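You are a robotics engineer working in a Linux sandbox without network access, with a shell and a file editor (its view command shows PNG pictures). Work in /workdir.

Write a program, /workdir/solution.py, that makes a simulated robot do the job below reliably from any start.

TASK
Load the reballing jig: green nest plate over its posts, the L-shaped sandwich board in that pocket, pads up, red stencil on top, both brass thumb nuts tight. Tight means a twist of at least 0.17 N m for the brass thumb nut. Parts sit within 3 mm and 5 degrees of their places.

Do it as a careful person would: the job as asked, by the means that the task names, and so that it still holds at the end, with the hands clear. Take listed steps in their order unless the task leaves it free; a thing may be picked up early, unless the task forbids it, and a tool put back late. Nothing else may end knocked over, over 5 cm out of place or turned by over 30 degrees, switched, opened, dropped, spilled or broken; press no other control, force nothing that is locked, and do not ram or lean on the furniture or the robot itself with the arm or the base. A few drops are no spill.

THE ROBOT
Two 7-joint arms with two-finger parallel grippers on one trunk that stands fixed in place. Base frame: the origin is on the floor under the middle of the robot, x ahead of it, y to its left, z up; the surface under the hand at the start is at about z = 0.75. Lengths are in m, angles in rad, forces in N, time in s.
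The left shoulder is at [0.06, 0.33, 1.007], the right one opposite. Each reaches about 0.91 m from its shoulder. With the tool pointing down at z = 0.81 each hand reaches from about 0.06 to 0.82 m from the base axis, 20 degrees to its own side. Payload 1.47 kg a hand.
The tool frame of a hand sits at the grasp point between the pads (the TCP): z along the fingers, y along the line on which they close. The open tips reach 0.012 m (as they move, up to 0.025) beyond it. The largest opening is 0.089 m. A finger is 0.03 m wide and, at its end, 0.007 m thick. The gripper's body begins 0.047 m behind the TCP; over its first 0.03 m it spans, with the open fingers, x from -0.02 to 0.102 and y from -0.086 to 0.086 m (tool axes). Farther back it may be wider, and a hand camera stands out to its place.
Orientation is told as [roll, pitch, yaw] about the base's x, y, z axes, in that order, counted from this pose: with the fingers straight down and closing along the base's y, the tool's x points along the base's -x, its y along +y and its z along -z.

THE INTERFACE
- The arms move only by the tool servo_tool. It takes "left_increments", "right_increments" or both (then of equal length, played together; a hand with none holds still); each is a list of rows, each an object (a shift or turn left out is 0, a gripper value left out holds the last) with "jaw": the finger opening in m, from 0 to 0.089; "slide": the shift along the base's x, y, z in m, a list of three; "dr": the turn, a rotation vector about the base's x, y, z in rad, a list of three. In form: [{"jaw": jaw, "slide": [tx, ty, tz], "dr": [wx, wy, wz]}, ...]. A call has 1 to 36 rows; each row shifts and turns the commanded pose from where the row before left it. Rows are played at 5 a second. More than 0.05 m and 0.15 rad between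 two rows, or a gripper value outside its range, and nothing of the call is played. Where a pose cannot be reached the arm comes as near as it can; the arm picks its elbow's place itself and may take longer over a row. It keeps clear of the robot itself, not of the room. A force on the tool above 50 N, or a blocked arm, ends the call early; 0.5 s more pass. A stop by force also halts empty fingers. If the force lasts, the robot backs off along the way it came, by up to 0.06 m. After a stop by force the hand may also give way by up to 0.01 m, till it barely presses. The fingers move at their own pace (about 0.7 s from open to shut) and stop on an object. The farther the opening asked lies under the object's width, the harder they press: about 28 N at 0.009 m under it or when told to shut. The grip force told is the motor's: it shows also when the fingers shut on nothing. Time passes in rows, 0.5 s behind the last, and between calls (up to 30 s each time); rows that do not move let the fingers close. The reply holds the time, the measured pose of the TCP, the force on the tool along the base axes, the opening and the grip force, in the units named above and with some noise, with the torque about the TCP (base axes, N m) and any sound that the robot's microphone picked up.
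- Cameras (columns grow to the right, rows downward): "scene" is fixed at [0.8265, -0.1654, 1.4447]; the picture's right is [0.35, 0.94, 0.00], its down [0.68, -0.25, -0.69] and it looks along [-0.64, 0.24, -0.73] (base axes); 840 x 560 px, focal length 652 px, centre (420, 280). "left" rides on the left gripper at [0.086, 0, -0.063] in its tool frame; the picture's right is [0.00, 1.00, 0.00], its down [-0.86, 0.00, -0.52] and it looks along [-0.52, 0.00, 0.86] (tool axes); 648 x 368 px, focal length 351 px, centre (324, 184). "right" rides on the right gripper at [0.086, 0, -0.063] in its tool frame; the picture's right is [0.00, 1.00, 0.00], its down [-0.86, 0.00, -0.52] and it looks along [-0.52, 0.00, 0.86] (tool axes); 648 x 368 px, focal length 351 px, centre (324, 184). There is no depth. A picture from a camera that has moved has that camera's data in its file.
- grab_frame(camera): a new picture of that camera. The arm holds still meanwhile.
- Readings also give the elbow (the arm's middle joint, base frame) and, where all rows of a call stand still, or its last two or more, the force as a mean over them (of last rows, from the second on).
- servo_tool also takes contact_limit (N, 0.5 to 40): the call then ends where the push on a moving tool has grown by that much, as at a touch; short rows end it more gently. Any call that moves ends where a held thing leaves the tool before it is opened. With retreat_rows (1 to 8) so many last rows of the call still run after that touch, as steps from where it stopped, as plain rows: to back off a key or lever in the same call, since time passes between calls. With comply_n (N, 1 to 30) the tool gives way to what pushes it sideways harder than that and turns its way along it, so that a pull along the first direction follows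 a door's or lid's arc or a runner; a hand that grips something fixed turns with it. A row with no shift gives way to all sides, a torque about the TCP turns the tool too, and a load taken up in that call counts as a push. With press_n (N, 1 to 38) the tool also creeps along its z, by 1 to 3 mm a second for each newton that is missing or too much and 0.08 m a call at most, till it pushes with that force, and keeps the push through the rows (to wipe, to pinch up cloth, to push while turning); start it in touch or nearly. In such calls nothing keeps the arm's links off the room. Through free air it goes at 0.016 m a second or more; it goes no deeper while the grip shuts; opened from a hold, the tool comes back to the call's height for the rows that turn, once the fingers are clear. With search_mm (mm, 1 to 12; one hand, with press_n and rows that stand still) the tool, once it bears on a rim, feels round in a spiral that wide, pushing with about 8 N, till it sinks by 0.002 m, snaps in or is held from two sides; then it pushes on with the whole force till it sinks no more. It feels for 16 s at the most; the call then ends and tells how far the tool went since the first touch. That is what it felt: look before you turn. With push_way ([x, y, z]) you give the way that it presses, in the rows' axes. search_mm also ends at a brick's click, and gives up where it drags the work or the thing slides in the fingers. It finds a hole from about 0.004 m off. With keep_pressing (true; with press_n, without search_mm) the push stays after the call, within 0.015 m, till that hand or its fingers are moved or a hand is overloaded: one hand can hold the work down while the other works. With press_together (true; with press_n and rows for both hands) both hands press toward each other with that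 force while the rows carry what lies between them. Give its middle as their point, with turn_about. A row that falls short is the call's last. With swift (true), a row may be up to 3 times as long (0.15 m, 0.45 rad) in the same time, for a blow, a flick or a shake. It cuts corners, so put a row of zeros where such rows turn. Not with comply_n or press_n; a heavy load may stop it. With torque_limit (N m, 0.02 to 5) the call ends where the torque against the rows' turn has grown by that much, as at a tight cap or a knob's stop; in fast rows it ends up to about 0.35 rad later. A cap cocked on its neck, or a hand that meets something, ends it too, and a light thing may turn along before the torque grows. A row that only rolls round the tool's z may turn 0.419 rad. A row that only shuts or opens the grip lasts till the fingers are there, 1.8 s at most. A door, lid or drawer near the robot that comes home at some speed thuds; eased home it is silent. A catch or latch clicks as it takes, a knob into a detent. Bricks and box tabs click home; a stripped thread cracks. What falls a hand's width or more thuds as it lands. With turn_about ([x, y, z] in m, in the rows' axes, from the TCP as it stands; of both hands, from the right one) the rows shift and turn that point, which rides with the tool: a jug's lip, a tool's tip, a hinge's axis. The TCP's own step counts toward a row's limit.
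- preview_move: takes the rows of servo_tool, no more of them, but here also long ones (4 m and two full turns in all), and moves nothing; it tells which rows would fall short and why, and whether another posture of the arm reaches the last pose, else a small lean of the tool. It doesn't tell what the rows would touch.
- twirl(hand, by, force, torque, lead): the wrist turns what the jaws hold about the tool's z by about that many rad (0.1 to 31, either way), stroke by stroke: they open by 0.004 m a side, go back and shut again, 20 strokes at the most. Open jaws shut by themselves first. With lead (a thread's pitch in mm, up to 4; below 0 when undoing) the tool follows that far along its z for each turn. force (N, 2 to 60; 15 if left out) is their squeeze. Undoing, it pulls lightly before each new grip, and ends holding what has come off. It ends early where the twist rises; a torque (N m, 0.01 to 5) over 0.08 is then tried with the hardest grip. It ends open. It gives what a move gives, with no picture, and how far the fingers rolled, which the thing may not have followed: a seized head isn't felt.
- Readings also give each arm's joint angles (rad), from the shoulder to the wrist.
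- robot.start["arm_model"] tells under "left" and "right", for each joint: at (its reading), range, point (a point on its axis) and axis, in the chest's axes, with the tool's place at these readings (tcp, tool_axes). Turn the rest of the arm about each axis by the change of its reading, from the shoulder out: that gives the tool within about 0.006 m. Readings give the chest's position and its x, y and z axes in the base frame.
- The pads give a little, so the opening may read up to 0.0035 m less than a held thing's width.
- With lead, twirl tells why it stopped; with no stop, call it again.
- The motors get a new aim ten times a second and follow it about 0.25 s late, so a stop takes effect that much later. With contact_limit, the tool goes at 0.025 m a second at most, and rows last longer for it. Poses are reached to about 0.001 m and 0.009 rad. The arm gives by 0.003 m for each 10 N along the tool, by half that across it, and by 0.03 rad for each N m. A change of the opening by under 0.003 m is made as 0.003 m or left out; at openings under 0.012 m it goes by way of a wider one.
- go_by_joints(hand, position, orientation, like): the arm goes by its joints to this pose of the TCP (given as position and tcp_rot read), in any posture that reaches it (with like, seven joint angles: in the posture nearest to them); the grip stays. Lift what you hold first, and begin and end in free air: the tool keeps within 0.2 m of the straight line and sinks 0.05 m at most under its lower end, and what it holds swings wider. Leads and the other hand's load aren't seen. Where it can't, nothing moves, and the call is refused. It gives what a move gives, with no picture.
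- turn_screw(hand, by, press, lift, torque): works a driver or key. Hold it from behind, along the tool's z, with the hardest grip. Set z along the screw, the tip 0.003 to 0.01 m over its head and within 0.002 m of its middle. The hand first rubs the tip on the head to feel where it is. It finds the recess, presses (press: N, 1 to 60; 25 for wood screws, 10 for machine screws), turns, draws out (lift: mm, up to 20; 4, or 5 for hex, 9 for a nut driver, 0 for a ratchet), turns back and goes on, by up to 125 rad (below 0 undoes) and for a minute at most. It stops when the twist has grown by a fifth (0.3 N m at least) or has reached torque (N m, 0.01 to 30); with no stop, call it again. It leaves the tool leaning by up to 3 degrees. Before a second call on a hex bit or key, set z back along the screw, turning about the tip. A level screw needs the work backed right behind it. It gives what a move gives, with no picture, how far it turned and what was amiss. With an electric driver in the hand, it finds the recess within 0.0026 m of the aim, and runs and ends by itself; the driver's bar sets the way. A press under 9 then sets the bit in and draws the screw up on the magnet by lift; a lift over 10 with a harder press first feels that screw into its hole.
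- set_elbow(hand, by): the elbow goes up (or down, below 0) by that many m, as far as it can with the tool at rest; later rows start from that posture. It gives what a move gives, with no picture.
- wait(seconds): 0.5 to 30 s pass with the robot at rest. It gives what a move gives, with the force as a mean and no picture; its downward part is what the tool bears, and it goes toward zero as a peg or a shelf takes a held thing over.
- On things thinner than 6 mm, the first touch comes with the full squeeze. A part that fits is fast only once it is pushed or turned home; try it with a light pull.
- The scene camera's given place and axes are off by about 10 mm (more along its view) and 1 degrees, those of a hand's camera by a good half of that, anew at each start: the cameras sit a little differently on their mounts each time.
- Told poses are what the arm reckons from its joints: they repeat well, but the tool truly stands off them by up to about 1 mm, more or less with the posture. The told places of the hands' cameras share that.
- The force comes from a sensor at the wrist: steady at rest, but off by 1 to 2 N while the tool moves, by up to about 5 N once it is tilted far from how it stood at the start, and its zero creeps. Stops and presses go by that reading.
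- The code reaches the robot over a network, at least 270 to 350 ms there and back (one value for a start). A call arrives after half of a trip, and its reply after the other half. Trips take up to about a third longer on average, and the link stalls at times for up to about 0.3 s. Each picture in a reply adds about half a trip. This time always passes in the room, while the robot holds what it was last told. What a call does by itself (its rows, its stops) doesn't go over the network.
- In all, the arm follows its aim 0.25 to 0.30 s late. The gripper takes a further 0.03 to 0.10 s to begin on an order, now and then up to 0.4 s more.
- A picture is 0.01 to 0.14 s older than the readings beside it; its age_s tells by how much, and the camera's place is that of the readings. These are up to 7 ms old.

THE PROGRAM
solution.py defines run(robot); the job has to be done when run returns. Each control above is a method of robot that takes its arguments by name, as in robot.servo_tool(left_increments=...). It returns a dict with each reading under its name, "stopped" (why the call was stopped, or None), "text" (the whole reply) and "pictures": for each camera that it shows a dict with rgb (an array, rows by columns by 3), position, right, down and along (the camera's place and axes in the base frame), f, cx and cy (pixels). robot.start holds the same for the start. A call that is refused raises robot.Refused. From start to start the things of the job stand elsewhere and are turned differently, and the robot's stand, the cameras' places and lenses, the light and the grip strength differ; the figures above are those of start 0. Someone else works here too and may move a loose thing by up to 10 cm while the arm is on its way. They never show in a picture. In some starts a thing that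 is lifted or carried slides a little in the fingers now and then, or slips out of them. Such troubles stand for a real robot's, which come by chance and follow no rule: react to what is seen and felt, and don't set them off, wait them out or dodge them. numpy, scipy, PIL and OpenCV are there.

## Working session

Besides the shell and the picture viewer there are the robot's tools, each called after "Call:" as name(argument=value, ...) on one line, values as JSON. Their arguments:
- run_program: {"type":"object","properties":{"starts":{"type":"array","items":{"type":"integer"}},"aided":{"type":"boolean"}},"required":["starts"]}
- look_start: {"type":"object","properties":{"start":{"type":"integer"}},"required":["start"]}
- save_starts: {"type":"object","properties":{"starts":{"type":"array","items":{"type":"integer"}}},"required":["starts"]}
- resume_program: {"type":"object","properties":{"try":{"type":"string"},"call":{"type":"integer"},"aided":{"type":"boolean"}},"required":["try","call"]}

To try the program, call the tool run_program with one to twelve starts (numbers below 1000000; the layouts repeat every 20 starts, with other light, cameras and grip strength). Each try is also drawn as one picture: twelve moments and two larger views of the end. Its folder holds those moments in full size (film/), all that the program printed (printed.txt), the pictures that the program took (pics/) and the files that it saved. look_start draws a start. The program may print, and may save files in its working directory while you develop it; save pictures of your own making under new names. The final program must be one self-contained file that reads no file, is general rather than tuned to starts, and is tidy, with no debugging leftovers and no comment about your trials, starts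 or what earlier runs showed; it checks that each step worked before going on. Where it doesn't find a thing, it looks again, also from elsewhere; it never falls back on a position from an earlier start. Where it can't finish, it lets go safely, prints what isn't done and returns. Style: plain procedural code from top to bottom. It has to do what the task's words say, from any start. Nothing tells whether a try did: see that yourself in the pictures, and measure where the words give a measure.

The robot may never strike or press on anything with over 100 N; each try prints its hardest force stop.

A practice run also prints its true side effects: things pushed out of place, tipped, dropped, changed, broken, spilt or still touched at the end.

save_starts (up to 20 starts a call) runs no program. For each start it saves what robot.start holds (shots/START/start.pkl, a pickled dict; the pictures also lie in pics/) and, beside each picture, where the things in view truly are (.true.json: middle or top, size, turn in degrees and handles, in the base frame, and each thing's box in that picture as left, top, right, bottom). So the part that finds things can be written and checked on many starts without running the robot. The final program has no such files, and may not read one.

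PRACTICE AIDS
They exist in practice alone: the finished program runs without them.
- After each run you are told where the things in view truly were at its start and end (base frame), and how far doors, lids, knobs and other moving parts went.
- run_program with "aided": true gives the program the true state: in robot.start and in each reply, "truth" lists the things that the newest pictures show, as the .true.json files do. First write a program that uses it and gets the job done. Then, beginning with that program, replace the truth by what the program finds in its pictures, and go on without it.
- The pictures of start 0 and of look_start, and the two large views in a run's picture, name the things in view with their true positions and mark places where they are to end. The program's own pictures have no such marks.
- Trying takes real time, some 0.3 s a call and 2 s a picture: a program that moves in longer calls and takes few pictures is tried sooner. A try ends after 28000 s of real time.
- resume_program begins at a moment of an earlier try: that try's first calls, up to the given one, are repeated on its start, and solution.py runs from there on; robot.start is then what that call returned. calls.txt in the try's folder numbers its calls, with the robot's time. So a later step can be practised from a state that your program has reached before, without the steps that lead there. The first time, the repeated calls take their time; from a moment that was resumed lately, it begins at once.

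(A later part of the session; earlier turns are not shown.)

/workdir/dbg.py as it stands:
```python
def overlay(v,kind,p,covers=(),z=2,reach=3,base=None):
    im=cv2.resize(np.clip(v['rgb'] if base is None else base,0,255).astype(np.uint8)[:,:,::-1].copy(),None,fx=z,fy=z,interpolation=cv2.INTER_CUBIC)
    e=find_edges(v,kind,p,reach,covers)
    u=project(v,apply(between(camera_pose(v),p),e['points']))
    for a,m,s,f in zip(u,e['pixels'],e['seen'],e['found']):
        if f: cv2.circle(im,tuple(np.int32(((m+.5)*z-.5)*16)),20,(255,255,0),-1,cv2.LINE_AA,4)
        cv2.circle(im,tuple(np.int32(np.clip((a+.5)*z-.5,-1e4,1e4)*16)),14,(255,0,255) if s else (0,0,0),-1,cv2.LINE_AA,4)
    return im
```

```bash
cd /workdir && ls && wc -l src/*.py && cat build.sh && cat dev.py
```

```text
base.py
build.sh
cal2.pkl
dbg.py
dev.py
e1.py
e2.py
e3.py
fit0.py
lib.py
m.py
pics
runs
s.sh
shots
solution.py
src
src_v1
src_v2
start0
t1.py
t10.py
t11.py
t12.py
t13.py
t14.py
t15.py
t16.py
t17.py
t18.py
t19.py
t2.py
t3.py
t4.py
t5.py
t6.py
t7.py
t8.py
t9.py
v
x1.py
  133 src/a_geom.py
  306 src/b_vision.py
  135 src/c_motion.py
  111 src/d_look.py
  177 src/e_find.py
  309 src/f_handle.py
  238 src/g_load.py
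 1409 total
#!/bin/bash
cd /workdir
if [ "$1" = final ]; then cat src/*.py | grep -v '^ *DEBUG(' > solution.py; else cat src/*.py dbg.py dev.py > solution.py; fi
python -c "import ast;ast.parse(open('solution.py').read())" && python -m pyflakes solution.py 2>/dev/null; wc -l solution.py


import pickle as _pk
np.set_printoptions(precision=4, suppress=True, linewidth=200)
_n = [0]
def _p(pose):
    return "%s %s" % (np.round(pose[:3, 3] * 1000, 1), np.round(np.degrees(turn_of(pose)), 2))
_log = open("debug.txt", "w", buffering=1)
_print = print
def print(*a, show=True):
    _print(*a, file=_log)
    if show:
        _print(*a)
def DEBUG(tag, *a):
    print = lambda *x: globals()["print"](*x, show=False)
    t = "[%.0f]" % state["reply"]["time"]
    if len(a) > 3 and isinstance(a[1], dict):
        name, view, pose, share = a[:4]
        _n[0] += 1
        print(t, "#%d" % _n[0], tag, name, view["camera"], _p(pose), "share %.2f" % share, "| " + _p(a[4]) if len(a) > 4 else "")
        covers = a[5] if len(a) > 5 else ()
        cv2.imwrite("o%03d.jpg" % _n[0], overlay(view, kind_of(name), pose, covers))
    else:
        print(t, tag, *[np.round(x, 4) if isinstance(x, float) else x for x in a])
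_look, _views = look, []
def look(camera):
    v = _look(camera)
    _views.append({k: (np.float16(x) if k == "rgb" else x) for k, x in v.items() if k != "layers"} | {"error": state["camera error"][camera].copy(), "time": state["reply"]["time"], "hand": hand_pose(camera) if camera in HANDS else None})
    return v
_calls = [0]
_note = note
def note(reply):
    _note(reply)
    bits = []
    for h in HANDS:
        f = np.array(reply[h + "_contact_force"])
        if h not in state["parked"]:
            bits.append("%s %s rot %s F %s w %.4f g %.0f" % (h[0], np.round(np.array(reply[h + "_position"]) * 1000, 1), np.round(reply[h + "_tcp_rot"], 2), f, reply[h + "_grip_width"], reply[h + "_grasp_force"]))
    import inspect as _i
    who = ">".join(f.function for f in _i.stack(0)[1:6][::-1] if f.function not in ("play", "run", "<module>"))
    sound = [l for l in reply["text"].split("\n") if "sound" in l.lower() or "heard" in l.lower()]
    print("   . %.1f" % reply["time"], who, *bits, reply["stopped"] or "", *sound, show=False)
    return reply
_run = run
def run(robot):
    try:
        _run(robot)
    finally:
        for h in HANDS:
            print("camera", h, _p(state["camera error"][h]), state["offset"][h], show=False)
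        _pk.dump(_views, open("views.pkl", "wb"))
```

```bash
cd /workdir && cat src/a_geom.py src/b_vision.py
```

```text
"""Load the reballing jig: nest plate, sandwich board, stencil, then two thumb nuts.

Things are found by colour and measured by fitting their known outlines to the
edges in the pictures. Poses are 4 x 4 matrices in the base frame. A thing's own
frame lies in the middle of its underside, with x toward its large hole, thick
post or wide end. A hand's frame lies at its TCP, with z up along the fingers, y
along their closing line and the camera on the -x side.
"""
import math
from itertools import product

import cv2
import numpy as np
from scipy.ndimage import map_coordinates
from scipy.spatial.transform import Rotation

HANDS = ("left", "right")
TABLE = 0.75
SHOULDER = {"left": np.array([0.06, 0.33, 1.007]), "right": np.array([0.06, -0.33, 1.007])}
CAMERA_ON_HAND = np.array([-0.086, 0.0, 0.063])

# Length, width and height of each kind of thing, and other measures of the kit.
SIZE = {"jig": (0.106, 0.074, 0.018), "nest": (0.100, 0.056, 0.011),
        "board": (0.046, 0.030, 0.0046), "stencil": (0.100, 0.056, 0.008),
        "nut": (0.024, 0.024, 0.014)}
# The boxes that each kind of thing is made of, as two corners in mm.
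SOLIDS = {"jig": [(-53, -37, 0, 53, 37, 18), (34, -5, 0, 44, 5, 47), (-43, -4, 0, -35, 4, 47)],
          "nest": [(-50, -28, 0, 50, 28, 6.2), (29, -28, 0, 50, 28, 11), (-50, -28, 0, -29, 28, 11),
                   (-25.5, 15.5, 0, 25.5, 17.5, 8.2), (23.5, -17.5, 0, 25.5, 17.5, 8.2),
                   (-3.5, -17.5, 0, 25.5, -15.5, 8.2), (-3.5, -17.5, 0, -1.5, -3.5, 8.2),
                   (-25.5, -5.5, 0, -1.5, -3.5, 8.2), (-25.5, -5.5, 0, -23.5, 17.5, 8.2)],
          "board": [(-23, -3, 0, 23, 15, 4.6), (-1, -15, 0, 23, 0, 4.6)],
          "stencil": [(-50, -28, 0, 50, 28, 8)],
          "nut": [(-12, -12, 4.5, 12, 12, 14), (-7, -7, 0, 7, 7, 4.5)]}
POST_X = 0.039
POST_TOP = 0.047
# Where each thing belongs, in the jig's frame.
SEAT = {"jig": (0, 0, 0), "nest": (0, 0, 0.018), "board": (0, 0, 0.024), "stencil": (0, 0, 0.029),
        "nut 1": (POST_X, 0, 0.037), "nut 2": (-POST_X, 0, 0.037)}

state = {}


# ---------------------------------------------------------------- geometry

def frame(position=(0, 0, 0), turn=(0, 0, 0)):
    """The pose with this position and rotation vector."""
    pose = np.eye(4)
    pose[:3, :3] = Rotation.from_rotvec(turn).as_matrix()
    pose[:3, 3] = position
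    return pose


def level(x, y, z, yaw):
    return frame((x, y, z), (0, 0, yaw))


def shifted(pose, shift):
    return frame(shift) @ pose


def apply(pose, points):
    return np.asarray(points) @ pose[:3, :3].T + pose[:3, 3]


def between(a, b):
    """Pose b as seen from pose a."""
    return np.linalg.inv(a) @ b


def turn_of(pose):
    return Rotation.from_matrix(pose[:3, :3]).as_rotvec()


def yaw_of(pose):
    return math.atan2(-pose[0, 1], pose[1, 1])


def tilt_of(pose):
    return math.acos(np.clip(pose[2, 2], -1, 1))


def wrap(angle):
    return (angle + math.pi) % (2 * math.pi) - math.pi


def gap(a, b):
    """The level distance between two poses."""
    return float(np.linalg.norm(a[:2, 3] - b[:2, 3]))


def at_height(pose, height):
    return shifted(pose, [0, 0, height - pose[2, 3]])


def kind_of(name):
    return name.split()[0]


def boxes_of(name, pose, margin=(0, 0, 0)):
    """A thing in this pose as boxes (pose, low corner, high corner), grown by a margin."""
    return [(pose, solid[:3] - margin, solid[3:] + margin) for solid in np.array(SOLIDS[kind_of(name)]) / 1000]


def corners_of(name, pose):
    return apply(pose, [corner for _, low, high in boxes_of(name, pose) for corner in product(*zip(low, high))])


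def crossing(starts, ways, box):
    """After how many of their ways these lines enter a box and leave it. One that misses it leaves first."""
    pose, low, high = box
    starts, ways = apply(np.linalg.inv(pose), starts), ways @ pose[:3, :3] + 1e-12
    a, b = (low - starts) / ways, (high - starts) / ways
    return np.minimum(a, b).max(axis=-1), np.maximum(a, b).min(axis=-1)


def covered(eye, points, boxes):
    """Which points have one of the boxes between them and the eye."""
    hidden = np.zeros(len(points), bool)
    for box in boxes:
        enter, leave = crossing(eye, points - eye, box)
        hidden |= (enter < leave) & (enter > 0) & (enter < 0.99)
    return hidden


def room_under(points, up, boxes, floor=TABLE):
    """How far points can sink against the way up before one meets a box or the floor; below 0 if they must rise."""
    room = (points[:, 2].min() - floor) / up[2]
    for box in boxes:
        enter, leave = crossing(points, up, box)
        room = min(room, -leave[enter < leave].max(initial=-1))
    return room


# ---------------------------------------------------------------- outlines

def straight_edge(a, b, count, top, foot, margin=2.5):
    """Samples (x, y, outward normal, top z, foot z) in mm; the solid lies to the left of a -> b."""
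    a, b = np.array(a, float), np.array(b, float)
    length = np.linalg.norm(b - a)
    way = (b - a) / length
    points = a + np.linspace(margin, length - margin, count)[:, None] * way
    return np.c_[points, np.tile([way[1], -way[0], top, foot], (count, 1))]


def round_edge(x, radius, count, top, foot, side):
    angle = np.arange(count) * 2 * math.pi / count
    normal = np.c_[np.cos(angle), np.sin(angle)]
    return np.c_[radius * normal + [x, 0], side * normal, np.tile([top, foot], (count, 1))]


def polygon_edges(corners, spacing, top, foot, margin):
    ends = zip(corners, corners[1:] + corners[:1])
    return [straight_edge(a, b, round(math.dist(a, b) / spacing), top, foot, margin) for a, b in ends]


def plate_edges(top, middle_top, middle_width):
    edges = [round_edge(39, 5.3, 24, top, top, -1), round_edge(-39, 3.3, 16, top, top, -1)]
    for s in (1, -1):
        x, y, middle = s * 49.6, s * 27.65, s * middle_width / 2
        edges += [straight_edge((x, -y), (x, y), 24, top, 0.3),
                  straight_edge((x, y), (s * 29, y), 8, top, 0.3),
                  straight_edge((-s * 29, y), (-x, y), 8, top, 0.3),
                  straight_edge((s * 29, middle), (-s * 29, middle), 20, middle_top, 0.3, 5)]
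    return edges


def make_outlines():
    edges = {
        "jig": polygon_edges([(-52.3, -36.6), (52.3, -36.6), (52.3, 36.6), (-52.3, 36.6)], 2.6, 17.5, 17.0, 4),
        "nest": plate_edges(10.9, 6.2, 54.3),
        "stencil": plate_edges(7.9, 7.9, 55.2) + polygon_edges([(-29, -21), (-29, 21), (29, 21), (29, -21)], 3.6, 7.9, math.nan, 6),
        "board": polygon_edges([(-23, -3), (-1, -3), (-1, -15), (23, -15), (23, 15), (-23, 15)], 1.5, 4.6, 2.0, 2.0),
        "nut": [round_edge(0, 3.7, 24, 14, 14, -1), round_edge(0, 11.75, 60, 13.8, 4.5, 1)],
    }
    return {kind: np.vstack(parts) * [1e-3, 1e-3, 1, 1, 1e-3, 1e-3] for kind, parts in edges.items()}


OUTLINE = make_outlines()
# The part of the board's face by whose pads it is known: half its length and width, and the L within that.
FACE, FACE_STEP = np.array([0.022, 0.014]), 0.0004
ON_FACE = np.float32([[x > 0 or y > -2 for x in np.linspace(-22, 22, 111)] for y in np.linspace(-14, 14, 71)])
# Slopes to try for a thing that has fallen, as rotation vectors.
SLOPES = [(tilt * math.cos(way), tilt * math.sin(way), 0) for tilt, count in ((0, 1), (0.3, 6), (0.6, 12), (0.9, 16))
          for way in np.arange(count) * 2 * math.pi / count]
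WOOD = np.array([190, 160, 106], np.float32)
# Mixes of red, green and blue that are high on a thing and low on what lies round it.
MIX = {"jig": (-0.5, 0, 0.5), "nest": (-0.643, 1, -0.357), "stencil": (0.643, -1, 0.357),
       "board": (-0.26, -0.51, 0.47), "nut": (0, 0.66, -1), "bright": (0.13, 0.13, 0.13)}
# How far a fit may shift and turn a thing about its own axes.
LYING = np.array([0.05, 0.05, 1e-6, 1e-6, 1e-6, 0.5])
LEVEL = np.array([0.05, 0.05, 0.003, 1e-6, 1e-6, 0.5])
LOOSE = np.array([0.05, 0.05, 0.02, 0.2, 0.2, 0.5])


# ---------------------------------------------------------------- pictures

def make_view(camera, picture):
    """A picture with its colours scaled so that the bench always looks the same."""
    rgb = picture["rgb"].astype(np.float32)
    few = rgb[::3, ::3].reshape(-1, 3) + 1
    r, g, b = few.T
    wood = (r > 60) & (g > 0.62 * r) & (g < 0.99 * r) & (b > 0.35 * g) & (b < 0.82 * g)
    if wood.mean() > 0.05:
        rgb = rgb * (WOOD / np.median(few[wood], axis=0))
    axes = np.array([picture["right"], picture["down"], picture["along"]]).T
    told = frame(picture["position"], Rotation.from_matrix(axes).as_rotvec())
    return {"camera": camera, "rgb": rgb, "told": told, "f": picture["f"], "layers": {}, "covers": [],
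            "centre": np.array([picture["cx"], picture["cy"]]) - 0.5}


def camera_pose(view):
    return view["told"] @ state["camera error"][view["camera"]]


def colour_mask(view, kind):
    rgb = cv2.GaussianBlur(view["rgb"], (0, 0), 0.8)
    r, g, b = np.moveaxis(rgb / (rgb.mean(axis=2, keepdims=True) + 10), 2, 0)
    green = g - 0.643 * r - 0.357 * b
    mask = {"nest": green > 0.18,
            "stencil": green < -0.35,
            "board": (b - np.maximum(r, g) > 0.16) & (green < 0.18),
            "nut": (0.66 * g - b > 0.14) & (green > -0.35) & (green < 0.18) & (r > g - 0.1),
            "bench": (0.66 * g - b < 0.14) & (abs(green) < 0.15) & (b - r < -0.33),
            "jig": (b - r > -0.15) & (b - r < 0.35) & (abs(green) < 0.1) & (rgb.mean(axis=2) > 45)}[kind]
    return mask.astype(np.uint8)


def layer(view, name, mask=False, fill=1):
    """One mix of a view's colours, or a colour mask, with dark spots up to fill pixels wide filled in."""
    key = name, mask, fill
    if key not in view["layers"]:
        image = np.float32(colour_mask(view, name)) if mask else view["rgb"] @ np.float32(MIX[name])
        brush = cv2.getStructuringElement(cv2.MORPH_ELLIPSE, (fill, fill))
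        view["layers"][key] = cv2.morphologyEx(cv2.GaussianBlur(image, (0, 0), 0.8), cv2.MORPH_CLOSE, brush)
    return view["layers"][key]


def sample(image, pixels):
    return map_coordinates(image, [pixels[..., 1], pixels[..., 0]], order=1, mode="nearest")


def project(view, points):
    """Pixels of points that are given in the camera's frame."""
    return points[:, :2] / np.maximum(points[:, 2:], 1e-3) * view["f"] + view["centre"]


def on_plane(view, pixels, plane):
    """Where the rays through these pixels meet the x-y plane of a pose, in that pose's frame."""
    camera = between(plane, camera_pose(view))
    rays = np.c_[(pixels - view["centre"]) / view["f"], np.ones(len(pixels))] @ camera[:3, :3].T
    return camera[:2, 3] - rays[:, :2] * camera[2, 3] / np.minimum(rays[:, 2:], -1e-3)


def along_ray(view, pose, height):
    """A pose moved along the camera's line of sight to this height."""
    ray = pose[:3, 3] - camera_pose(view)[:3, 3]
    return shifted(pose, ray * (height - pose[2, 3]) / ray[2])


def pixels_per_metre(view, pose):
    return view["f"] / max(math.dist(camera_pose(view)[:3, 3], pose[:3, 3]), 0.08)


def find_edges(view, kind, pose, reach, covers=()):
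    """Search across the projected outline, up to reach pixels, for the thing's edge."""
    outline = OUTLINE[kind]
    camera = camera_pose(view)
    to_camera = between(camera, pose)
    eye = between(pose, camera)[:3, 3]
    outward = np.c_[outline[:, 2:4], np.zeros(len(outline))]
    facing = ((eye[:2] - outline[:, :2]) * outline[:, 2:4]).sum(axis=1)
    wall_seen = facing > 0
    points = np.c_[outline[:, :2], np.where(wall_seen, np.nan_to_num(outline[:, 5]), outline[:, 4])]
    pixels = project(view, apply(to_camera, points))
    along = project(view, apply(to_camera, points + 1e-4 * np.cross([0, 0, 1], outward))) - pixels
    along /= np.linalg.norm(along, axis=1)[:, None] + 1e-12
    normal = np.c_[-along[:, 1], along[:, 0]]
    rows, columns = view["rgb"].shape[:2]
    seen = (pixels > 4).all(axis=1) & (pixels < [columns - 5, rows - 5]).all(axis=1)
    seen &= ~covered(camera[:3, 3], apply(pose, points), view["covers"] + list(covers))
    if kind in ("nest", "stencil") and view["camera"] in HANDS:
        # Walls that are seen at a graze, and those of the window, are too dark to show their foot.
        seen &= ~(wall_seen & ((facing < 0.22 * eye[2]) | np.isnan(outline[:, 5])))

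    steps = np.arange(-reach - 1, reach + 1.01, 0.5)
    grid = (pixels[:, None, None] + normal[:, None, None] * steps[None, None, :, None]
            + along[:, None, None] * np.array([-1.5, 0, 1.5])[None, :, None, None])
    pad_rows = int(0.005 * view["f"] / max(to_camera[2, 3], 0.08)) | 1 if kind == "board" else 1
    profile = sample(layer(view, kind, fill=pad_rows), grid).mean(axis=1)
    if kind == "nut":
        bore = np.hypot(outline[:, 0], outline[:, 1]) < 0.006
        profile[bore] = sample(layer(view, "bright"), grid[bore]).mean(axis=1)
    mask = layer(view, kind, True, pad_rows)
    inside, outside = (sample(mask, grid[:, 1, 2:-2] + way * normal[:, None]) for way in (-2, 2.5))
    drop, steps = profile[:, :-2] - profile[:, 2:], steps[1:-1]
    before, peak, after = drop[:, :-2], drop[:, 1:-1], drop[:, 2:]
    merit = np.where((peak >= before) & (peak >= after), peak, 0) * np.exp(-0.5 * (steps[1:-1] / reach) ** 2)
    merit *= (0.15 + inside) * (1.15 - outside)
    best = np.arange(len(outline)), merit.argmax(axis=1)
    bend = np.minimum(before[best] - 2 * peak[best] + after[best], -1e-6)
    offset = steps[1:-1][best[1]] + 0.25 * (before[best] - after[best]) / bend
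    found = seen & (merit[best] > 0) & (peak[best] > 2.0)
    offset = np.where(found, offset, 0)
    return {"points": points, "normal": normal, "pixels": pixels + normal * offset[:, None],
            "offset": offset, "seen": seen, "found": found}


def edge_errors(view, pose, edges):
    """Pixel errors of the found edges, and their change with the thing's and the camera's pose."""
    found = edges["found"]
    points, normal = edges["points"][found], edges["normal"][found]
    to_camera = between(camera_pose(view), pose)
    ahead = apply(to_camera, points)
    error = ((project(view, ahead) - edges["pixels"][found]) * normal).sum(axis=1)
    slope = np.c_[normal, -(normal * ahead[:, :2]).sum(axis=1) / ahead[:, 2]] * view["f"] / ahead[:, 2:]
    own = slope @ to_camera[:3, :3]
    return error, np.c_[own, np.cross(points, own)], -np.c_[slope, np.cross(ahead, slope)]


def fit(view, kind, guess, freedom=LYING, reaches=(10, 5, 3, 2.5), covers=()):
    """Fit a thing's outline to a view. Gives the pose and the share of its outline that agrees."""
    freedom = freedom * [1, 1, 1, 1, 1, 1e-6 if kind == "nut" else 1]
    slack = 0.00035 * pixels_per_metre(view, guess)
    change, pose = np.zeros(6), guess
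    for reach in reaches:
        edges = find_edges(view, kind, pose, reach, covers)
        for _ in range(4):
            error, slope, _ = edge_errors(view, pose, edges)
            weighted = slope.T / (1 + (error / max(0.5, slack, reach / 5)) ** 2)
            change -= np.linalg.solve(weighted @ slope + np.diag(freedom ** -2.0),
                                      weighted @ error + change / freedom ** 2)
            pose = guess @ frame(change[:3], change[3:])
    edges = find_edges(view, kind, pose, 3, covers)
    agree = edges["found"] & (abs(edges["offset"]) < max(1.3, 2 * slack))
    return pose, agree.sum() / max(edges["seen"].sum(), 30)


def face_image(view, pose, half, step):
    """The log of the brightness on the plane of the board's face, up to half (x, y) from its middle."""
    corner = between(camera_pose(view), pose @ frame((-half[0], -half[1], SIZE["board"][2])))
    lens = np.array([[view["f"], 0, view["centre"][0]], [0, view["f"], view["centre"][1]], [0, 0, 1]])
    size = [round(2 * reach / step) + 1 for reach in half]
    return np.log(2 + cv2.warpPerspective(layer(view, "bright"), lens @ (corner[:3, [0, 1, 3]] * [step, step, 1]), size,
                                          flags=cv2.INTER_LINEAR | cv2.WARP_INVERSE_MAP, borderMode=cv2.BORDER_REPLICATE))


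def pad_pattern(view, pose):
    """The fine pattern on the board's top face as a view shows it, with light and shade taken out."""
    face = face_image(view, pose, FACE, FACE_STEP)
    fine = face - cv2.GaussianBlur(face * ON_FACE, (0, 0), 5) / (cv2.GaussianBlur(ON_FACE, (0, 0), 5) + 1e-9)
    fine = cv2.GaussianBlur(fine * ON_FACE, (0, 0), 0.7) * ON_FACE
    return fine.ravel() / (np.linalg.norm(fine) + 1e-9)


def match_pads(view, guess, reach):
    """Slide a pose up to reach along its face to where the pads match best. Gives the match and the pose."""
    step = 2 * FACE_STEP
    pattern = cv2.GaussianBlur(state["pads"].reshape(ON_FACE.shape), (0, 0), 1.5)[::2, ::2]
    image = face_image(view, guess, FACE + reach, step)
    image = cv2.GaussianBlur(image - cv2.GaussianBlur(image, (0, 0), 2.5), (0, 0), 0.7)
    _, match, _, place = cv2.minMaxLoc(cv2.matchTemplate(image, pattern, cv2.TM_CCOEFF_NORMED))
    return match, guess @ frame((place[0] * step - reach, place[1] * step - reach, 0))


def fit_pads(view, guesses, reach=0.004):
    """Fit the board's pose by its pads as they were seen on the bench. Gives the pose and a share, as fit does."""
    eye = camera_pose(view)[:3, 3]
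    matches = [match_pads(view, shifted(guess, depth * (guess[:3, 3] - eye)), reach)
               for guess in guesses for depth in (0, -0.05, 0.05)]
    steps = np.diag([2e-4] * 3 + [1e-2] * 3)
    fits = []
    for _, pose in sorted(matches, key=lambda item: -item[0])[:8]:
        for _ in range(12):
            slopes = [pad_pattern(view, pose @ frame(*np.split(step, 2)))
                      - pad_pattern(view, pose @ frame(*np.split(-step, 2))) for step in steps]
            solved = np.linalg.lstsq(np.c_[np.transpose(slopes), state["pads"]], -pad_pattern(view, pose), rcond=None)[0]
            pose = pose @ frame(*np.split(2 * steps @ solved[:6], 2))
        fits.append((pose, max(0, pad_pattern(view, pose) @ state["pads"]) ** 2.5))
    return max(fits, key=lambda item: item[1])


def refit(view, kind, guess, covers=()):
    """Fit a thing that may lie at any height and slope near a guess."""
    if kind == "board" and state["pads"] is not None:
        return fit_pads(view, [guess])
    return fit(view, kind, guess, LOOSE, (6, 3, 2.5), covers)


def blobs(view, kind, height):
    """The patches of a kind's colour: each one's contour, and a level pose at its middle and this height."""
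    scale = view["f"] / (camera_pose(view)[2, 3] - height) * 0.8
    brush = np.ones((max(3, int(0.004 * scale) | 1),) * 2, np.uint8)
    mask = cv2.morphologyEx(colour_mask(view, kind), cv2.MORPH_OPEN if kind == "jig" else cv2.MORPH_CLOSE, brush)
    contours = [contour[:, 0].astype(float) for contour in cv2.findContours(mask, cv2.RETR_EXTERNAL, cv2.CHAIN_APPROX_NONE)[0]]
    return [(contour, level(*on_plane(view, contour, frame((0, 0, height))).mean(axis=0), height, 0))
            for contour in contours if len(contour) >= 20]


def lay_on(view, kind, contour, plane):
    """The pose on a plane in which a thing would have this contour, and how badly its size agrees; or None."""
    length, width, top = SIZE[kind]
    ground = on_plane(view, contour, plane @ frame((0, 0, top * (1.0 if kind == "jig" else 0.6))))
    centre, sides, angle = cv2.minAreaRect(ground.astype(np.float32))
    if not (0.7 * length < max(sides) < 1.15 * length + 0.015 and 0.6 * width < min(sides) < 1.15 * width + 0.015):
        return None
    yaw = math.radians(angle) + (math.pi / 2 if sides[1] > sides[0] else 0)
    return math.hypot(max(sides) - length - top / 3, min(sides) - width - top / 3), plane @ level(*centre, 0, yaw)


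def fit_turned(view, kind, guess, freedom):
    """The best fit among the turns that a thing's contour leaves open."""
    turns = {"nut": [0], "jig": [0], "board": np.arange(12) * math.pi / 6}.get(kind, [0, math.pi])
    span = 0.008 * pixels_per_metre(view, guess)
    reaches = (max(5, round(span)), max(4, round(span / 2)), 3, 2.5)
    return max((fit(view, kind, guess @ level(0, 0, 0, turn), freedom, reaches) for turn in turns), key=lambda item: item[1])


def detect(view, kind, height):
    """Every thing of this kind that a view shows lying level at this height, as (pose, share)."""
    laid = [lay_on(view, kind, contour, middle) for contour, middle in blobs(view, kind, height)]
    fits = [fit_turned(view, kind, guess, LEVEL) for _, guess in filter(None, laid)]
    return [(along_ray(view, pose, height), share) for pose, share in fits]


def detect_askew(view, kind):
    """Every thing of this kind that a view shows at any slope, on the bench or on something, as (pose, share)."""
    found = []
    for contour, middle in blobs(view, kind, TABLE + 0.018):
        planes = [along_ray(view, middle, TABLE + height) @ frame(turn=slope)
                  for height in (0.005, 0.02, 0.035) for slope in SLOPES]
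        laid = sorted(filter(None, (lay_on(view, kind, contour, plane) for plane in planes)), key=lambda item: item[0])
        if laid and kind == "board" and state["pads"] is not None:
            guesses = [middle @ frame(turn=slope) @ level(0, 0, 0, yaw)
                       for slope in SLOPES for yaw in np.arange(48) * math.pi / 24]
            found.append(fit_pads(view, guesses, 0.016))
        elif laid:
            found.append(max((fit_turned(view, kind, guess, LOOSE) for _, guess in laid[:12]), key=lambda item: item[1]))
    return found
```

```bash
cd /workdir && cat src/c_motion.py src/d_look.py src/e_find.py
```

```text
# ---------------------------------------------------------------- moving

CARRY_HEIGHT = 0.84
CRUISE_HEIGHT = 0.90
WIDE_OPEN = 0.089
UP = np.array([0.0, 0.0, 1.0])


def note(reply):
    state["reply"] = reply
    return reply


def reading(hand, name):
    return state["reply"][f"{hand}_{name}"]


def hand_pose(hand):
    """The hand's pose, in the frame that its own pictures are told in."""
    turn = Rotation.from_euler("xyz", reading(hand, "tcp_rot")).as_rotvec()
    return frame(reading(hand, "position") + state["offset"][hand], turn)


def tip_depth(opening):
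    """How far the finger tips reach below the TCP."""
    return math.sqrt(0.055 ** 2 - (opening / 2 - 0.0095) ** 2) - 0.030


def bearing(hand, pose):
    x, y = pose[:2, 3] - SHOULDER[hand][:2]
    return math.atan2(y, x)


def wrist_roll(hand, pose):
    """The last joint's angle that a pose needs, counted like the yaw."""
    return wrap(yaw_of(pose) - bearing(hand, pose) - math.pi)


def strain(hand, pose):
    """Near 0 for an easy pose of the arm; over 1 for one that it can't be trusted to reach."""
    x, y, z = apply(pose, [0, 0, 0.247]) - SHOULDER[hand]
    stretch = math.hypot(math.hypot(x, y) - 0.076, z)
    return max((stretch - 0.42) / 0.215, (0.48 - math.hypot(x, y)) / 0.25, abs(wrist_roll(hand, pose)) - 1.85, 0)


def play(hand, rows, **options):
    for first in range(0, len(rows), 36):
        reply = note(state["robot"].servo_tool(**{hand + "_increments": rows[first:first + 36]}, **options))
        if reply["stopped"]:
            break
    return reply


def move(hand, goal, opening=None, step=0.035, **options):
    """Go straight to a pose; the wrist turns the way round that keeps it within its range."""
    start = hand_pose(hand)
    roll = reading(hand, "joint angles")[6] * (1 if hand == "left" else -1)
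    roll += wrap(wrist_roll(hand, start) - roll)
    swing = wrist_roll(hand, goal) - roll + bearing(hand, goal) - bearing(hand, start)
    leans = [turn_of(level(0, 0, 0, -yaw_of(pose)) @ pose) for pose in (start, goal)]
    way = goal[:3, 3] - start[:3, 3]
    count = max(1, math.ceil(np.linalg.norm(way) / step), math.ceil(math.hypot(swing, math.dist(*leans)) / 0.13))
    turns = [level(0, 0, 0, yaw_of(start) + swing * part) @ frame(turn=leans[0] + (leans[1] - leans[0]) * part)
             for part in np.linspace(0, 1, count + 1)]
    rows = [{"slide": (way / count).tolist(), "dr": turn_of(b @ a.T).tolist()} for a, b in zip(turns, turns[1:])]
    if opening is not None:
        rows[0]["jaw"] = opening
    return play(hand, rows + [{"slide": [0, 0, 0]}], **options)


def align(hand, goal):
    """Go to a near pose and take out what the servo leaves over."""
    for _ in range(4):
        move(hand, goal, step=0.01)
        left_over = between(goal, hand_pose(hand))
        if np.linalg.norm(left_over[:2, 3]) < 0.0004 and np.linalg.norm(turn_of(left_over)) < 0.008:
            break


def rise(hand, by, step=0.02, up=UP, **options):
    count = max(1, math.ceil(abs(by) / step))
    return play(hand, [{"slide": (up * by / count).tolist()}] * count + [{"slide": [0, 0, 0]}], **options)


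def lower(hand, height, force, step=0.002, up=UP):
    """Go down to a height, or till something is touched. Gives the height reached."""
    rise(hand, (height - hand_pose(hand)[2, 3]) / up[2], step, up, contact_limit=force)
    return hand_pose(hand)[2, 3]


def set_opening(hand, opening):
    play(hand, [{"jaw": opening}])
    play(hand, [{"slide": [0, 0, 0]}])
    return reading(hand, "grip_width")


def park(hand):
    """Take a hand out of the way and out of the scene camera's view, with its arm in an easy posture."""
    if hand in state["parked"]:
        return
    side = 1 if hand == "left" else -1
    here = hand_pose(hand)
    if here[2, 3] < CRUISE_HEIGHT:
        rise(hand, CRUISE_HEIGHT - here[2, 3])
    place = [0.33, side * 0.42, 1.08]
    heading = bearing(hand, frame(place))
    move(hand, level(*place, heading + math.pi))
    try:
        note(state["robot"].go_by_joints(hand=hand, position=place, orientation=[0, 0, wrap(heading + math.pi)],
                                         like=[-side * heading, -0.3, 0, 2.3, 0, 1.1, 0]))
    except state["robot"].Refused:
        print(f"The {hand} arm keeps its posture.")
    state["parked"].add(hand)


def safe_height():
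    """The height at which a hand, with what it holds, passes over the kit."""
    held = state["holding"]["name"] if state["holding"] else None
    top = max(corners_of(name, pose)[:, 2].max() for name, pose in state["things"].items() if name != held)
    return max(CARRY_HEIGHT, top + 0.035)


def travel(hand, goal, opening=None):
    """Go up, across and gently down to a pose, with the other hand out of the way. Tells whether it got there."""
    park(HANDS[hand == "left"])
    state["parked"].discard(hand)
    here = hand_pose(hand)
    height = safe_height() if state["holding"] or gap(here, goal) < 0.05 else CRUISE_HEIGHT
    if here[2, 3] < height - 0.005 and rise(hand, height - here[2, 3])["stopped"]:
        return False
    if move(hand, at_height(goal, max(height, goal[2, 3])), opening)["stopped"]:
        return False
    return goal[2, 3] > height - 0.001 or not move(hand, goal, step=0.005, contact_limit=10)["stopped"]


# ---------------------------------------------------------------- looking

GRID_STEP = 0.004
BENCH_GRID = np.array([[(x, y, TABLE) for y in np.arange(-0.56, 0.56, GRID_STEP)] for x in np.arange(0.12, 0.92, GRID_STEP)])


def look(camera):
    """A new view. What a hand's fingers hide is marked in it, and the bare bench that it shows is remembered."""
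    view = make_view(camera, state["robot"].grab_frame(camera=camera)["pictures"][camera])
    if camera in HANDS:
        state["offset"][camera] += view["told"][:3, 3] - apply(hand_pose(camera), CAMERA_ON_HAND)
        opening = reading(camera, "grip_width")
        for side in (1, -1):
            inner, outer = side * (opening / 2 + 0.001), side * (opening / 2 + 0.03)
            view["covers"].append((hand_pose(camera), np.array([-0.017, min(inner, outer), -tip_depth(opening) - 0.001]),
                                   np.array([0.017, max(inner, outer), 0.05])))
        pixels = project(view, apply(np.linalg.inv(camera_pose(view)), BENCH_GRID.reshape(-1, 3)))
        inside = (pixels > 0).all(axis=1) & (pixels < view["rgb"].shape[1::-1]).all(axis=1)
        state["bare"] |= (inside & (sample(layer(view, "bench", True), pixels) > 0.9)).reshape(BENCH_GRID.shape[:2])
    return view


def seat_of(name):
    return state["things"]["jig"] @ frame(SEAT[name])


def top_of_stack():
    """The largest thing that is seen from above on the jig."""
    return [name for name in ("jig", "nest", "stencil") if name in state["loaded"]][-1]


def stack_covers(jig):
    """Boxes round the posts and the nuts on them."""
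    nuts = [name for name in state["loaded"] if kind_of(name) == "nut"]
    return boxes_of("jig", jig)[1:] + [box for name in nuts for box in boxes_of(name, jig @ frame(SEAT[name]))]


def viewpoint(hand, target, height, yaw):
    """The easiest pose near this yaw from which a hand's camera has the target well in sight."""
    back = 0.3 * (height - CARRY_HEIGHT)
    poses = [level(*target[:2, 3], height, yaw + turn) @ frame((-back, 0, 0)) for turn in (0, 0.35, -0.35, 0.7, -0.7)]
    for pull in np.arange(0, 0.3, 0.02):
        for pose in poses:
            toward = np.append(np.array([0.45, SHOULDER[hand][1] / 2]) - pose[:2, 3], 0)
            pose = shifted(pose, pull * toward / np.linalg.norm(toward))
            if strain(hand, pose) < 0.95:
                return pose
    return pose


def nearer_hand(pose):
    return min(HANDS, key=lambda hand: abs(math.dist(pose[:2, 3], SHOULDER[hand][:2]) - 0.45))


def calibrate(hand):
    """Find how the hand's camera sits on its mount, from views of one plate from all round."""
    plates = {name: state["things"][name] for name in ("nest", "stencil") if name not in state["loaded"]}
    plates = plates or {"stencil": seat_of("stencil")}
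    name = min(plates, key=lambda name: math.dist(plates[name][:2, 3], SHOULDER[hand][:2]) + 10 * tilt_of(plates[name]))
    target, sightings = plates[name], []
    for roll, height, aside in ((2.4, 0.93, 0), (1.2, 0.85, 0), (0, 0.92, 0.06), (0, 0.92, -0.06), (-1.2, 0.93, 0), (-2.4, 0.85, 0)):
        yaw = bearing(hand, target) + math.pi + roll
        travel(hand, viewpoint(hand, level(*target[:3, 3], yaw) @ frame((0, aside, 0)), height, yaw), WIDE_OPEN)
        view = look(hand)
        fits = [fit(view, name, pose, LOOSE) for pose, _ in detect(view, name, target[2, 3])]
        pose, share = max(fits, key=lambda item: item[1], default=(None, 0))
        if share < 0.6:
            return False
        if not sightings:
            target = level(*pose[:2, 3], target[2, 3], yaw_of(pose))
        sightings.append((view, find_edges(view, name, pose, 2.5)))

    spread = np.array([0.02] * 3 + [0.03] * 3 + [1.0] * 3)
    change, guess = np.zeros(9), target
    for tolerance in (20, 10, 5, 2, 1, 0.5, 0.5, 0.5):
        terms = [edge_errors(view, target, edges) for view, edges in sightings]
        error = np.concatenate([term[0] for term in terms])
        slope = np.vstack([np.c_[by_camera, by_thing[:, [0, 1, 5]]] for _, by_thing, by_camera in terms])
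        weighted = slope.T / (1 + (error / tolerance) ** 2)
        change -= np.linalg.solve(weighted @ slope + np.diag(spread ** -2.0), weighted @ error + change / spread ** 2)
        state["camera error"][hand] = frame(change[:3], change[3:6])
        target = guess @ level(change[6], change[7], 0, change[8])
    worst = max(np.median(abs(term[0])) for term in terms)
    print(f"The {hand} camera fits its views to {worst:.2f} px.")
    if worst > 1.0:
        state["camera error"][hand] = np.eye(4)
        return False
    state["things"][name] = target
    return True


def thick_post_ahead(view, jig):
    """Above 0 where the post on the jig's +x side shows the edges of the thick shank."""
    camera = camera_pose(view)
    eye = between(jig, camera)[:3, 3]
    heights = np.linspace(0.021, 0.032, 12)
    vote = 0.0
    for side in (1, -1):
        foot = np.array([side * POST_X, 0, 0])
        across = np.cross(eye - foot, [0, 0, 1])
        across /= np.linalg.norm(across)
        offsets = np.arange(-0.007, 0.00701, 0.00025)
        points = foot + offsets[:, None, None] * across + heights[None, :, None] * np.array([0, 0, 1])
        pixels = project(view, apply(between(camera, jig), points.reshape(-1, 3)))
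        profile = sample(layer(view, "bright"), pixels)
        steps = abs(np.gradient(np.log(profile.reshape(len(offsets), -1) + 5).mean(axis=1)))
        wide, narrow = (steps[abs(abs(offsets) - radius) < 0.0007].mean() for radius in (0.005, 0.003))
        vote += side * (wide - narrow) / (wide + narrow + 0.002)
    return vote


# ---------------------------------------------------------------- finding things

def appearance(name):
    """The kind of outline by which a thing is seen from above, and where that lies in the thing's frame."""
    return (top_of_stack(), frame(SEAT[top_of_stack()])) if name == "jig" else (kind_of(name), np.eye(4))


def lies_flat(pose):
    return abs(pose[2, 3] - TABLE) < 0.003 and tilt_of(pose) < 0.05


def boxes_round(name, margin=0):
    """The boxes of all things but the named one, widened by a margin."""
    return [box for other, pose in state["things"].items() if other != name
            for box in boxes_of(other, pose, (margin, margin, 0))]


def sightings(view, name, askew=False):
    """Where a view shows a loose thing like the named one, the likeliest first: flat on the bench, or askew."""
    kind, offset = appearance(name)
    eye = camera_pose(view)[:3, 3]
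    nuts = [other for other in state["things"] if other != name and kind_of(other) == kind == "nut"]
    mounted = [box for other in nuts if other in state["loaded"] for box in boxes_of(other, seat_of(other), 0.008)]
    kit = [pose for other, pose in state["things"].items() if other != name]
    found = []
    for pose, share in detect_askew(view, kind) if askew else detect(view, kind, TABLE + offset[2, 3]):
        share -= 2 * max(0, min((gap(pose, other) for other in kit), default=0) - 0.2)
        if view["camera"] == "scene":
            share -= 0.2 * sum(other == kind and gap(pose, place) < 0.03 for other, place in state["doubted"])
        if share > (0.6 if askew else 0.45) and pose[2, 3] > TABLE - 0.005 and not covered(eye, pose[None, :3, 3], mounted)[0]:
            found.append((share, pose @ np.linalg.inv(offset)))
    poses = [pose for _, pose in sorted(found, key=lambda item: -item[0])]
    for place in (state["things"][other] for other in nuts if other not in state["loaded"]):
        if len(poses) > 1 and not askew:
            poses.pop(int(np.argmin([gap(pose, place) for pose in poses])))
        else:
            poses = [pose for pose in poses if gap(pose, place) > (0.03 if view["camera"] == "scene" else 0.012)]
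    return poses


def record(name, pose):
    """Keep a new pose. The jig's outline doesn't tell its ends apart, so they stay as they were; its load goes with it."""
    before = state["things"].get(name)
    if name == "jig" and before is not None and abs(wrap(yaw_of(pose) - yaw_of(before))) > math.pi / 2:
        pose = pose @ level(0, 0, 0, math.pi)
    if kind_of(name) == "nut" and tilt_of(pose) < 1:
        pose = pose @ level(0, 0, 0, -yaw_of(pose))
    state["things"][name] = pose
    if name == "jig":
        state["things"].update({other: seat_of(other) for other in state["loaded"]})


def take_stock(view, names):
    """Record the named things that a view shows. Gives the names that it doesn't."""
    missing = []
    for name in names:
        poses = sightings(view, name) or name != "jig" and view["camera"] in HANDS and sightings(view, name, askew=True)
        if poses:
            record(name, poses[0])
        else:
            missing.append(name)
    return missing


def survey(names):
    """Find the named things from afar: by the scene camera, then by the hands' cameras from several places."""
    for hand in HANDS:
        park(hand)
    missing = take_stock(look("scene"), names)
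    DEBUG("survey", names, missing, [_p(state["things"][name]) for name in names if name not in missing])
    middle = state["things"].get("jig", frame((0.5, 0, TABLE)))
    for x, y in ((0, 0), (-0.08, 0.15), (-0.08, -0.15), (0.08, 0.15), (0.08, -0.15), (-0.05, 0.3), (-0.05, -0.3)):
        for roll in (-1.6, 1.6):
            if not missing:
                return
            target = shifted(middle, (x, y, 0))
            hand = nearer_hand(target)
            travel(hand, viewpoint(hand, target, 0.95, bearing(hand, target) + math.pi + roll), WIDE_OPEN)
            missing = take_stock(look(hand), missing)
    if missing:
        raise RuntimeError("I can't find the " + " or the ".join(missing))


def prepare(hand):
    """Calibrate a hand's camera before its first use."""
    for _ in range(5):
        if hand in state["calibrated"]:
            return
        if calibrate(hand):
            state["calibrated"].add(hand)
        else:
            survey([name for name in ("nest", "stencil") if name not in state["loaded"]] or ["jig"])
    raise RuntimeError(f"I can't calibrate the {hand} camera")


def correct_scene_camera(first_seen):
    """Shift the scene camera, and what only it has seen, by the error that the hands' cameras have found in it."""
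    measured = [name for name in ("jig", "nest", "stencil") if state["things"][name] is not first_seen[name]]
    shift = min((state["things"][name][:3, 3] - first_seen[name][:3, 3] for name in measured), key=np.linalg.norm)
    if np.linalg.norm(shift) < 0.06:
        axes = np.array([state["robot"].start["pictures"]["scene"][axis] for axis in ("right", "down", "along")])
        state["camera error"]["scene"] = frame(axes @ shift)
        state["things"].update({name: shifted(pose, shift) for name, pose in first_seen.items() if state["things"][name] is pose})


def settled(view, name, pose):
    """Take out the error in a pose's distance from the camera: the thing rests on the bench or, a board, on its support."""
    if lies_flat(pose):
        return level(*along_ray(view, pose, TABLE)[:3, 3], yaw_of(pose))
    if name == "board":
        rows, columns = np.nonzero(ON_FACE[::3, ::3])
        underside = np.c_[np.c_[columns, rows] * 3 * FACE_STEP - FACE, np.zeros(len(rows))]
        room = room_under(apply(pose, underside), UP, boxes_round(name))
        if abs(room) < 0.0015:
            return along_ray(view, pose, pose[2, 3] - room)
    return pose


def measure(view, name, covers=()):
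    """Update a thing from a hand's view. Gives how far it lies from where it was known, or None if it isn't seen."""
    kind, offset = appearance(name)
    before = state["things"][name]
    fits = []
    for guess in [before] + sorted(sightings(view, name), key=lambda pose: gap(pose, before))[:1]:
        hidden = list(covers) + (stack_covers(guess) if name == "jig" else [])
        flat = level(*guess[:2, 3], TABLE, yaw_of(guess))
        fits.append(fit(view, kind, flat @ offset, LYING, (12, 6, 3, 2.5), hidden))
    pose, share = max(fits, key=lambda item: item[1])
    if name == "board" and state["pads"] is not None:
        pose, share = fit_pads(view, [pose, before])
    if name != "jig" and share < (0.6 if name == "board" else 0.8):
        for guess in [before] + sightings(view, name, askew=True)[:3]:
            tilted, agreed = refit(view, kind, guess)
            if agreed > share + 0.1 and tilted[2, 3] > TABLE - 0.003:
                pose, share = tilted, agreed
    DEBUG("measure", kind, view, pose, share, between(before @ offset, pose), hidden)
    if share < 0.6:
        return None
    record(name, settled(view, name, pose @ np.linalg.inv(offset)))
    corner = np.array(SIZE[kind]) / 2 * (kind != "nut")
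    return max(gap(pose, before), math.dist(apply(state["things"][name], corner), apply(before, corner)))


def locate(hand, name, yaw):
    """Look at a thing from above, and look for it anew till it is where it is expected."""
    prepare(hand)
    for attempt in range(8):
        expected = state["things"][name]
        height, turn = ((CRUISE_HEIGHT, 0), (0.86, 0.6))[attempt % 2]
        travel(hand, viewpoint(hand, expected, height, yaw + turn), WIDE_OPEN)
        moved = measure(look(hand), name)
        if moved is not None and moved < 0.04:
            return
        if moved is None and attempt % 2:
            state["doubted"].append((appearance(name)[0], expected))
            survey([name])
    raise RuntimeError(f"I can't make out the {name}")


def inspect_jig():
    """Measure the jig. While it is bare, also tell its thick post from its thin one."""
    hand, vote = nearer_hand(state["things"]["jig"]), 0.0
    for turn in (0.3, 0.9, -0.5, -1.2):
        locate(hand, "jig", bearing(hand, state["things"]["jig"]) + math.pi + turn)
        if top_of_stack() != "jig":
            return
        travel(hand, viewpoint(hand, state["things"]["jig"], CARRY_HEIGHT, yaw_of(hand_pose(hand))))
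        view = look(hand)
        if measure(view, "jig") is not None:
            vote += thick_post_ahead(view, state["things"]["jig"])
        if abs(vote) > 0.7:
            break
    DEBUG("vote", vote)
    if vote < 0:
        state["things"]["jig"] = state["things"]["jig"] @ level(0, 0, 0, math.pi)
```

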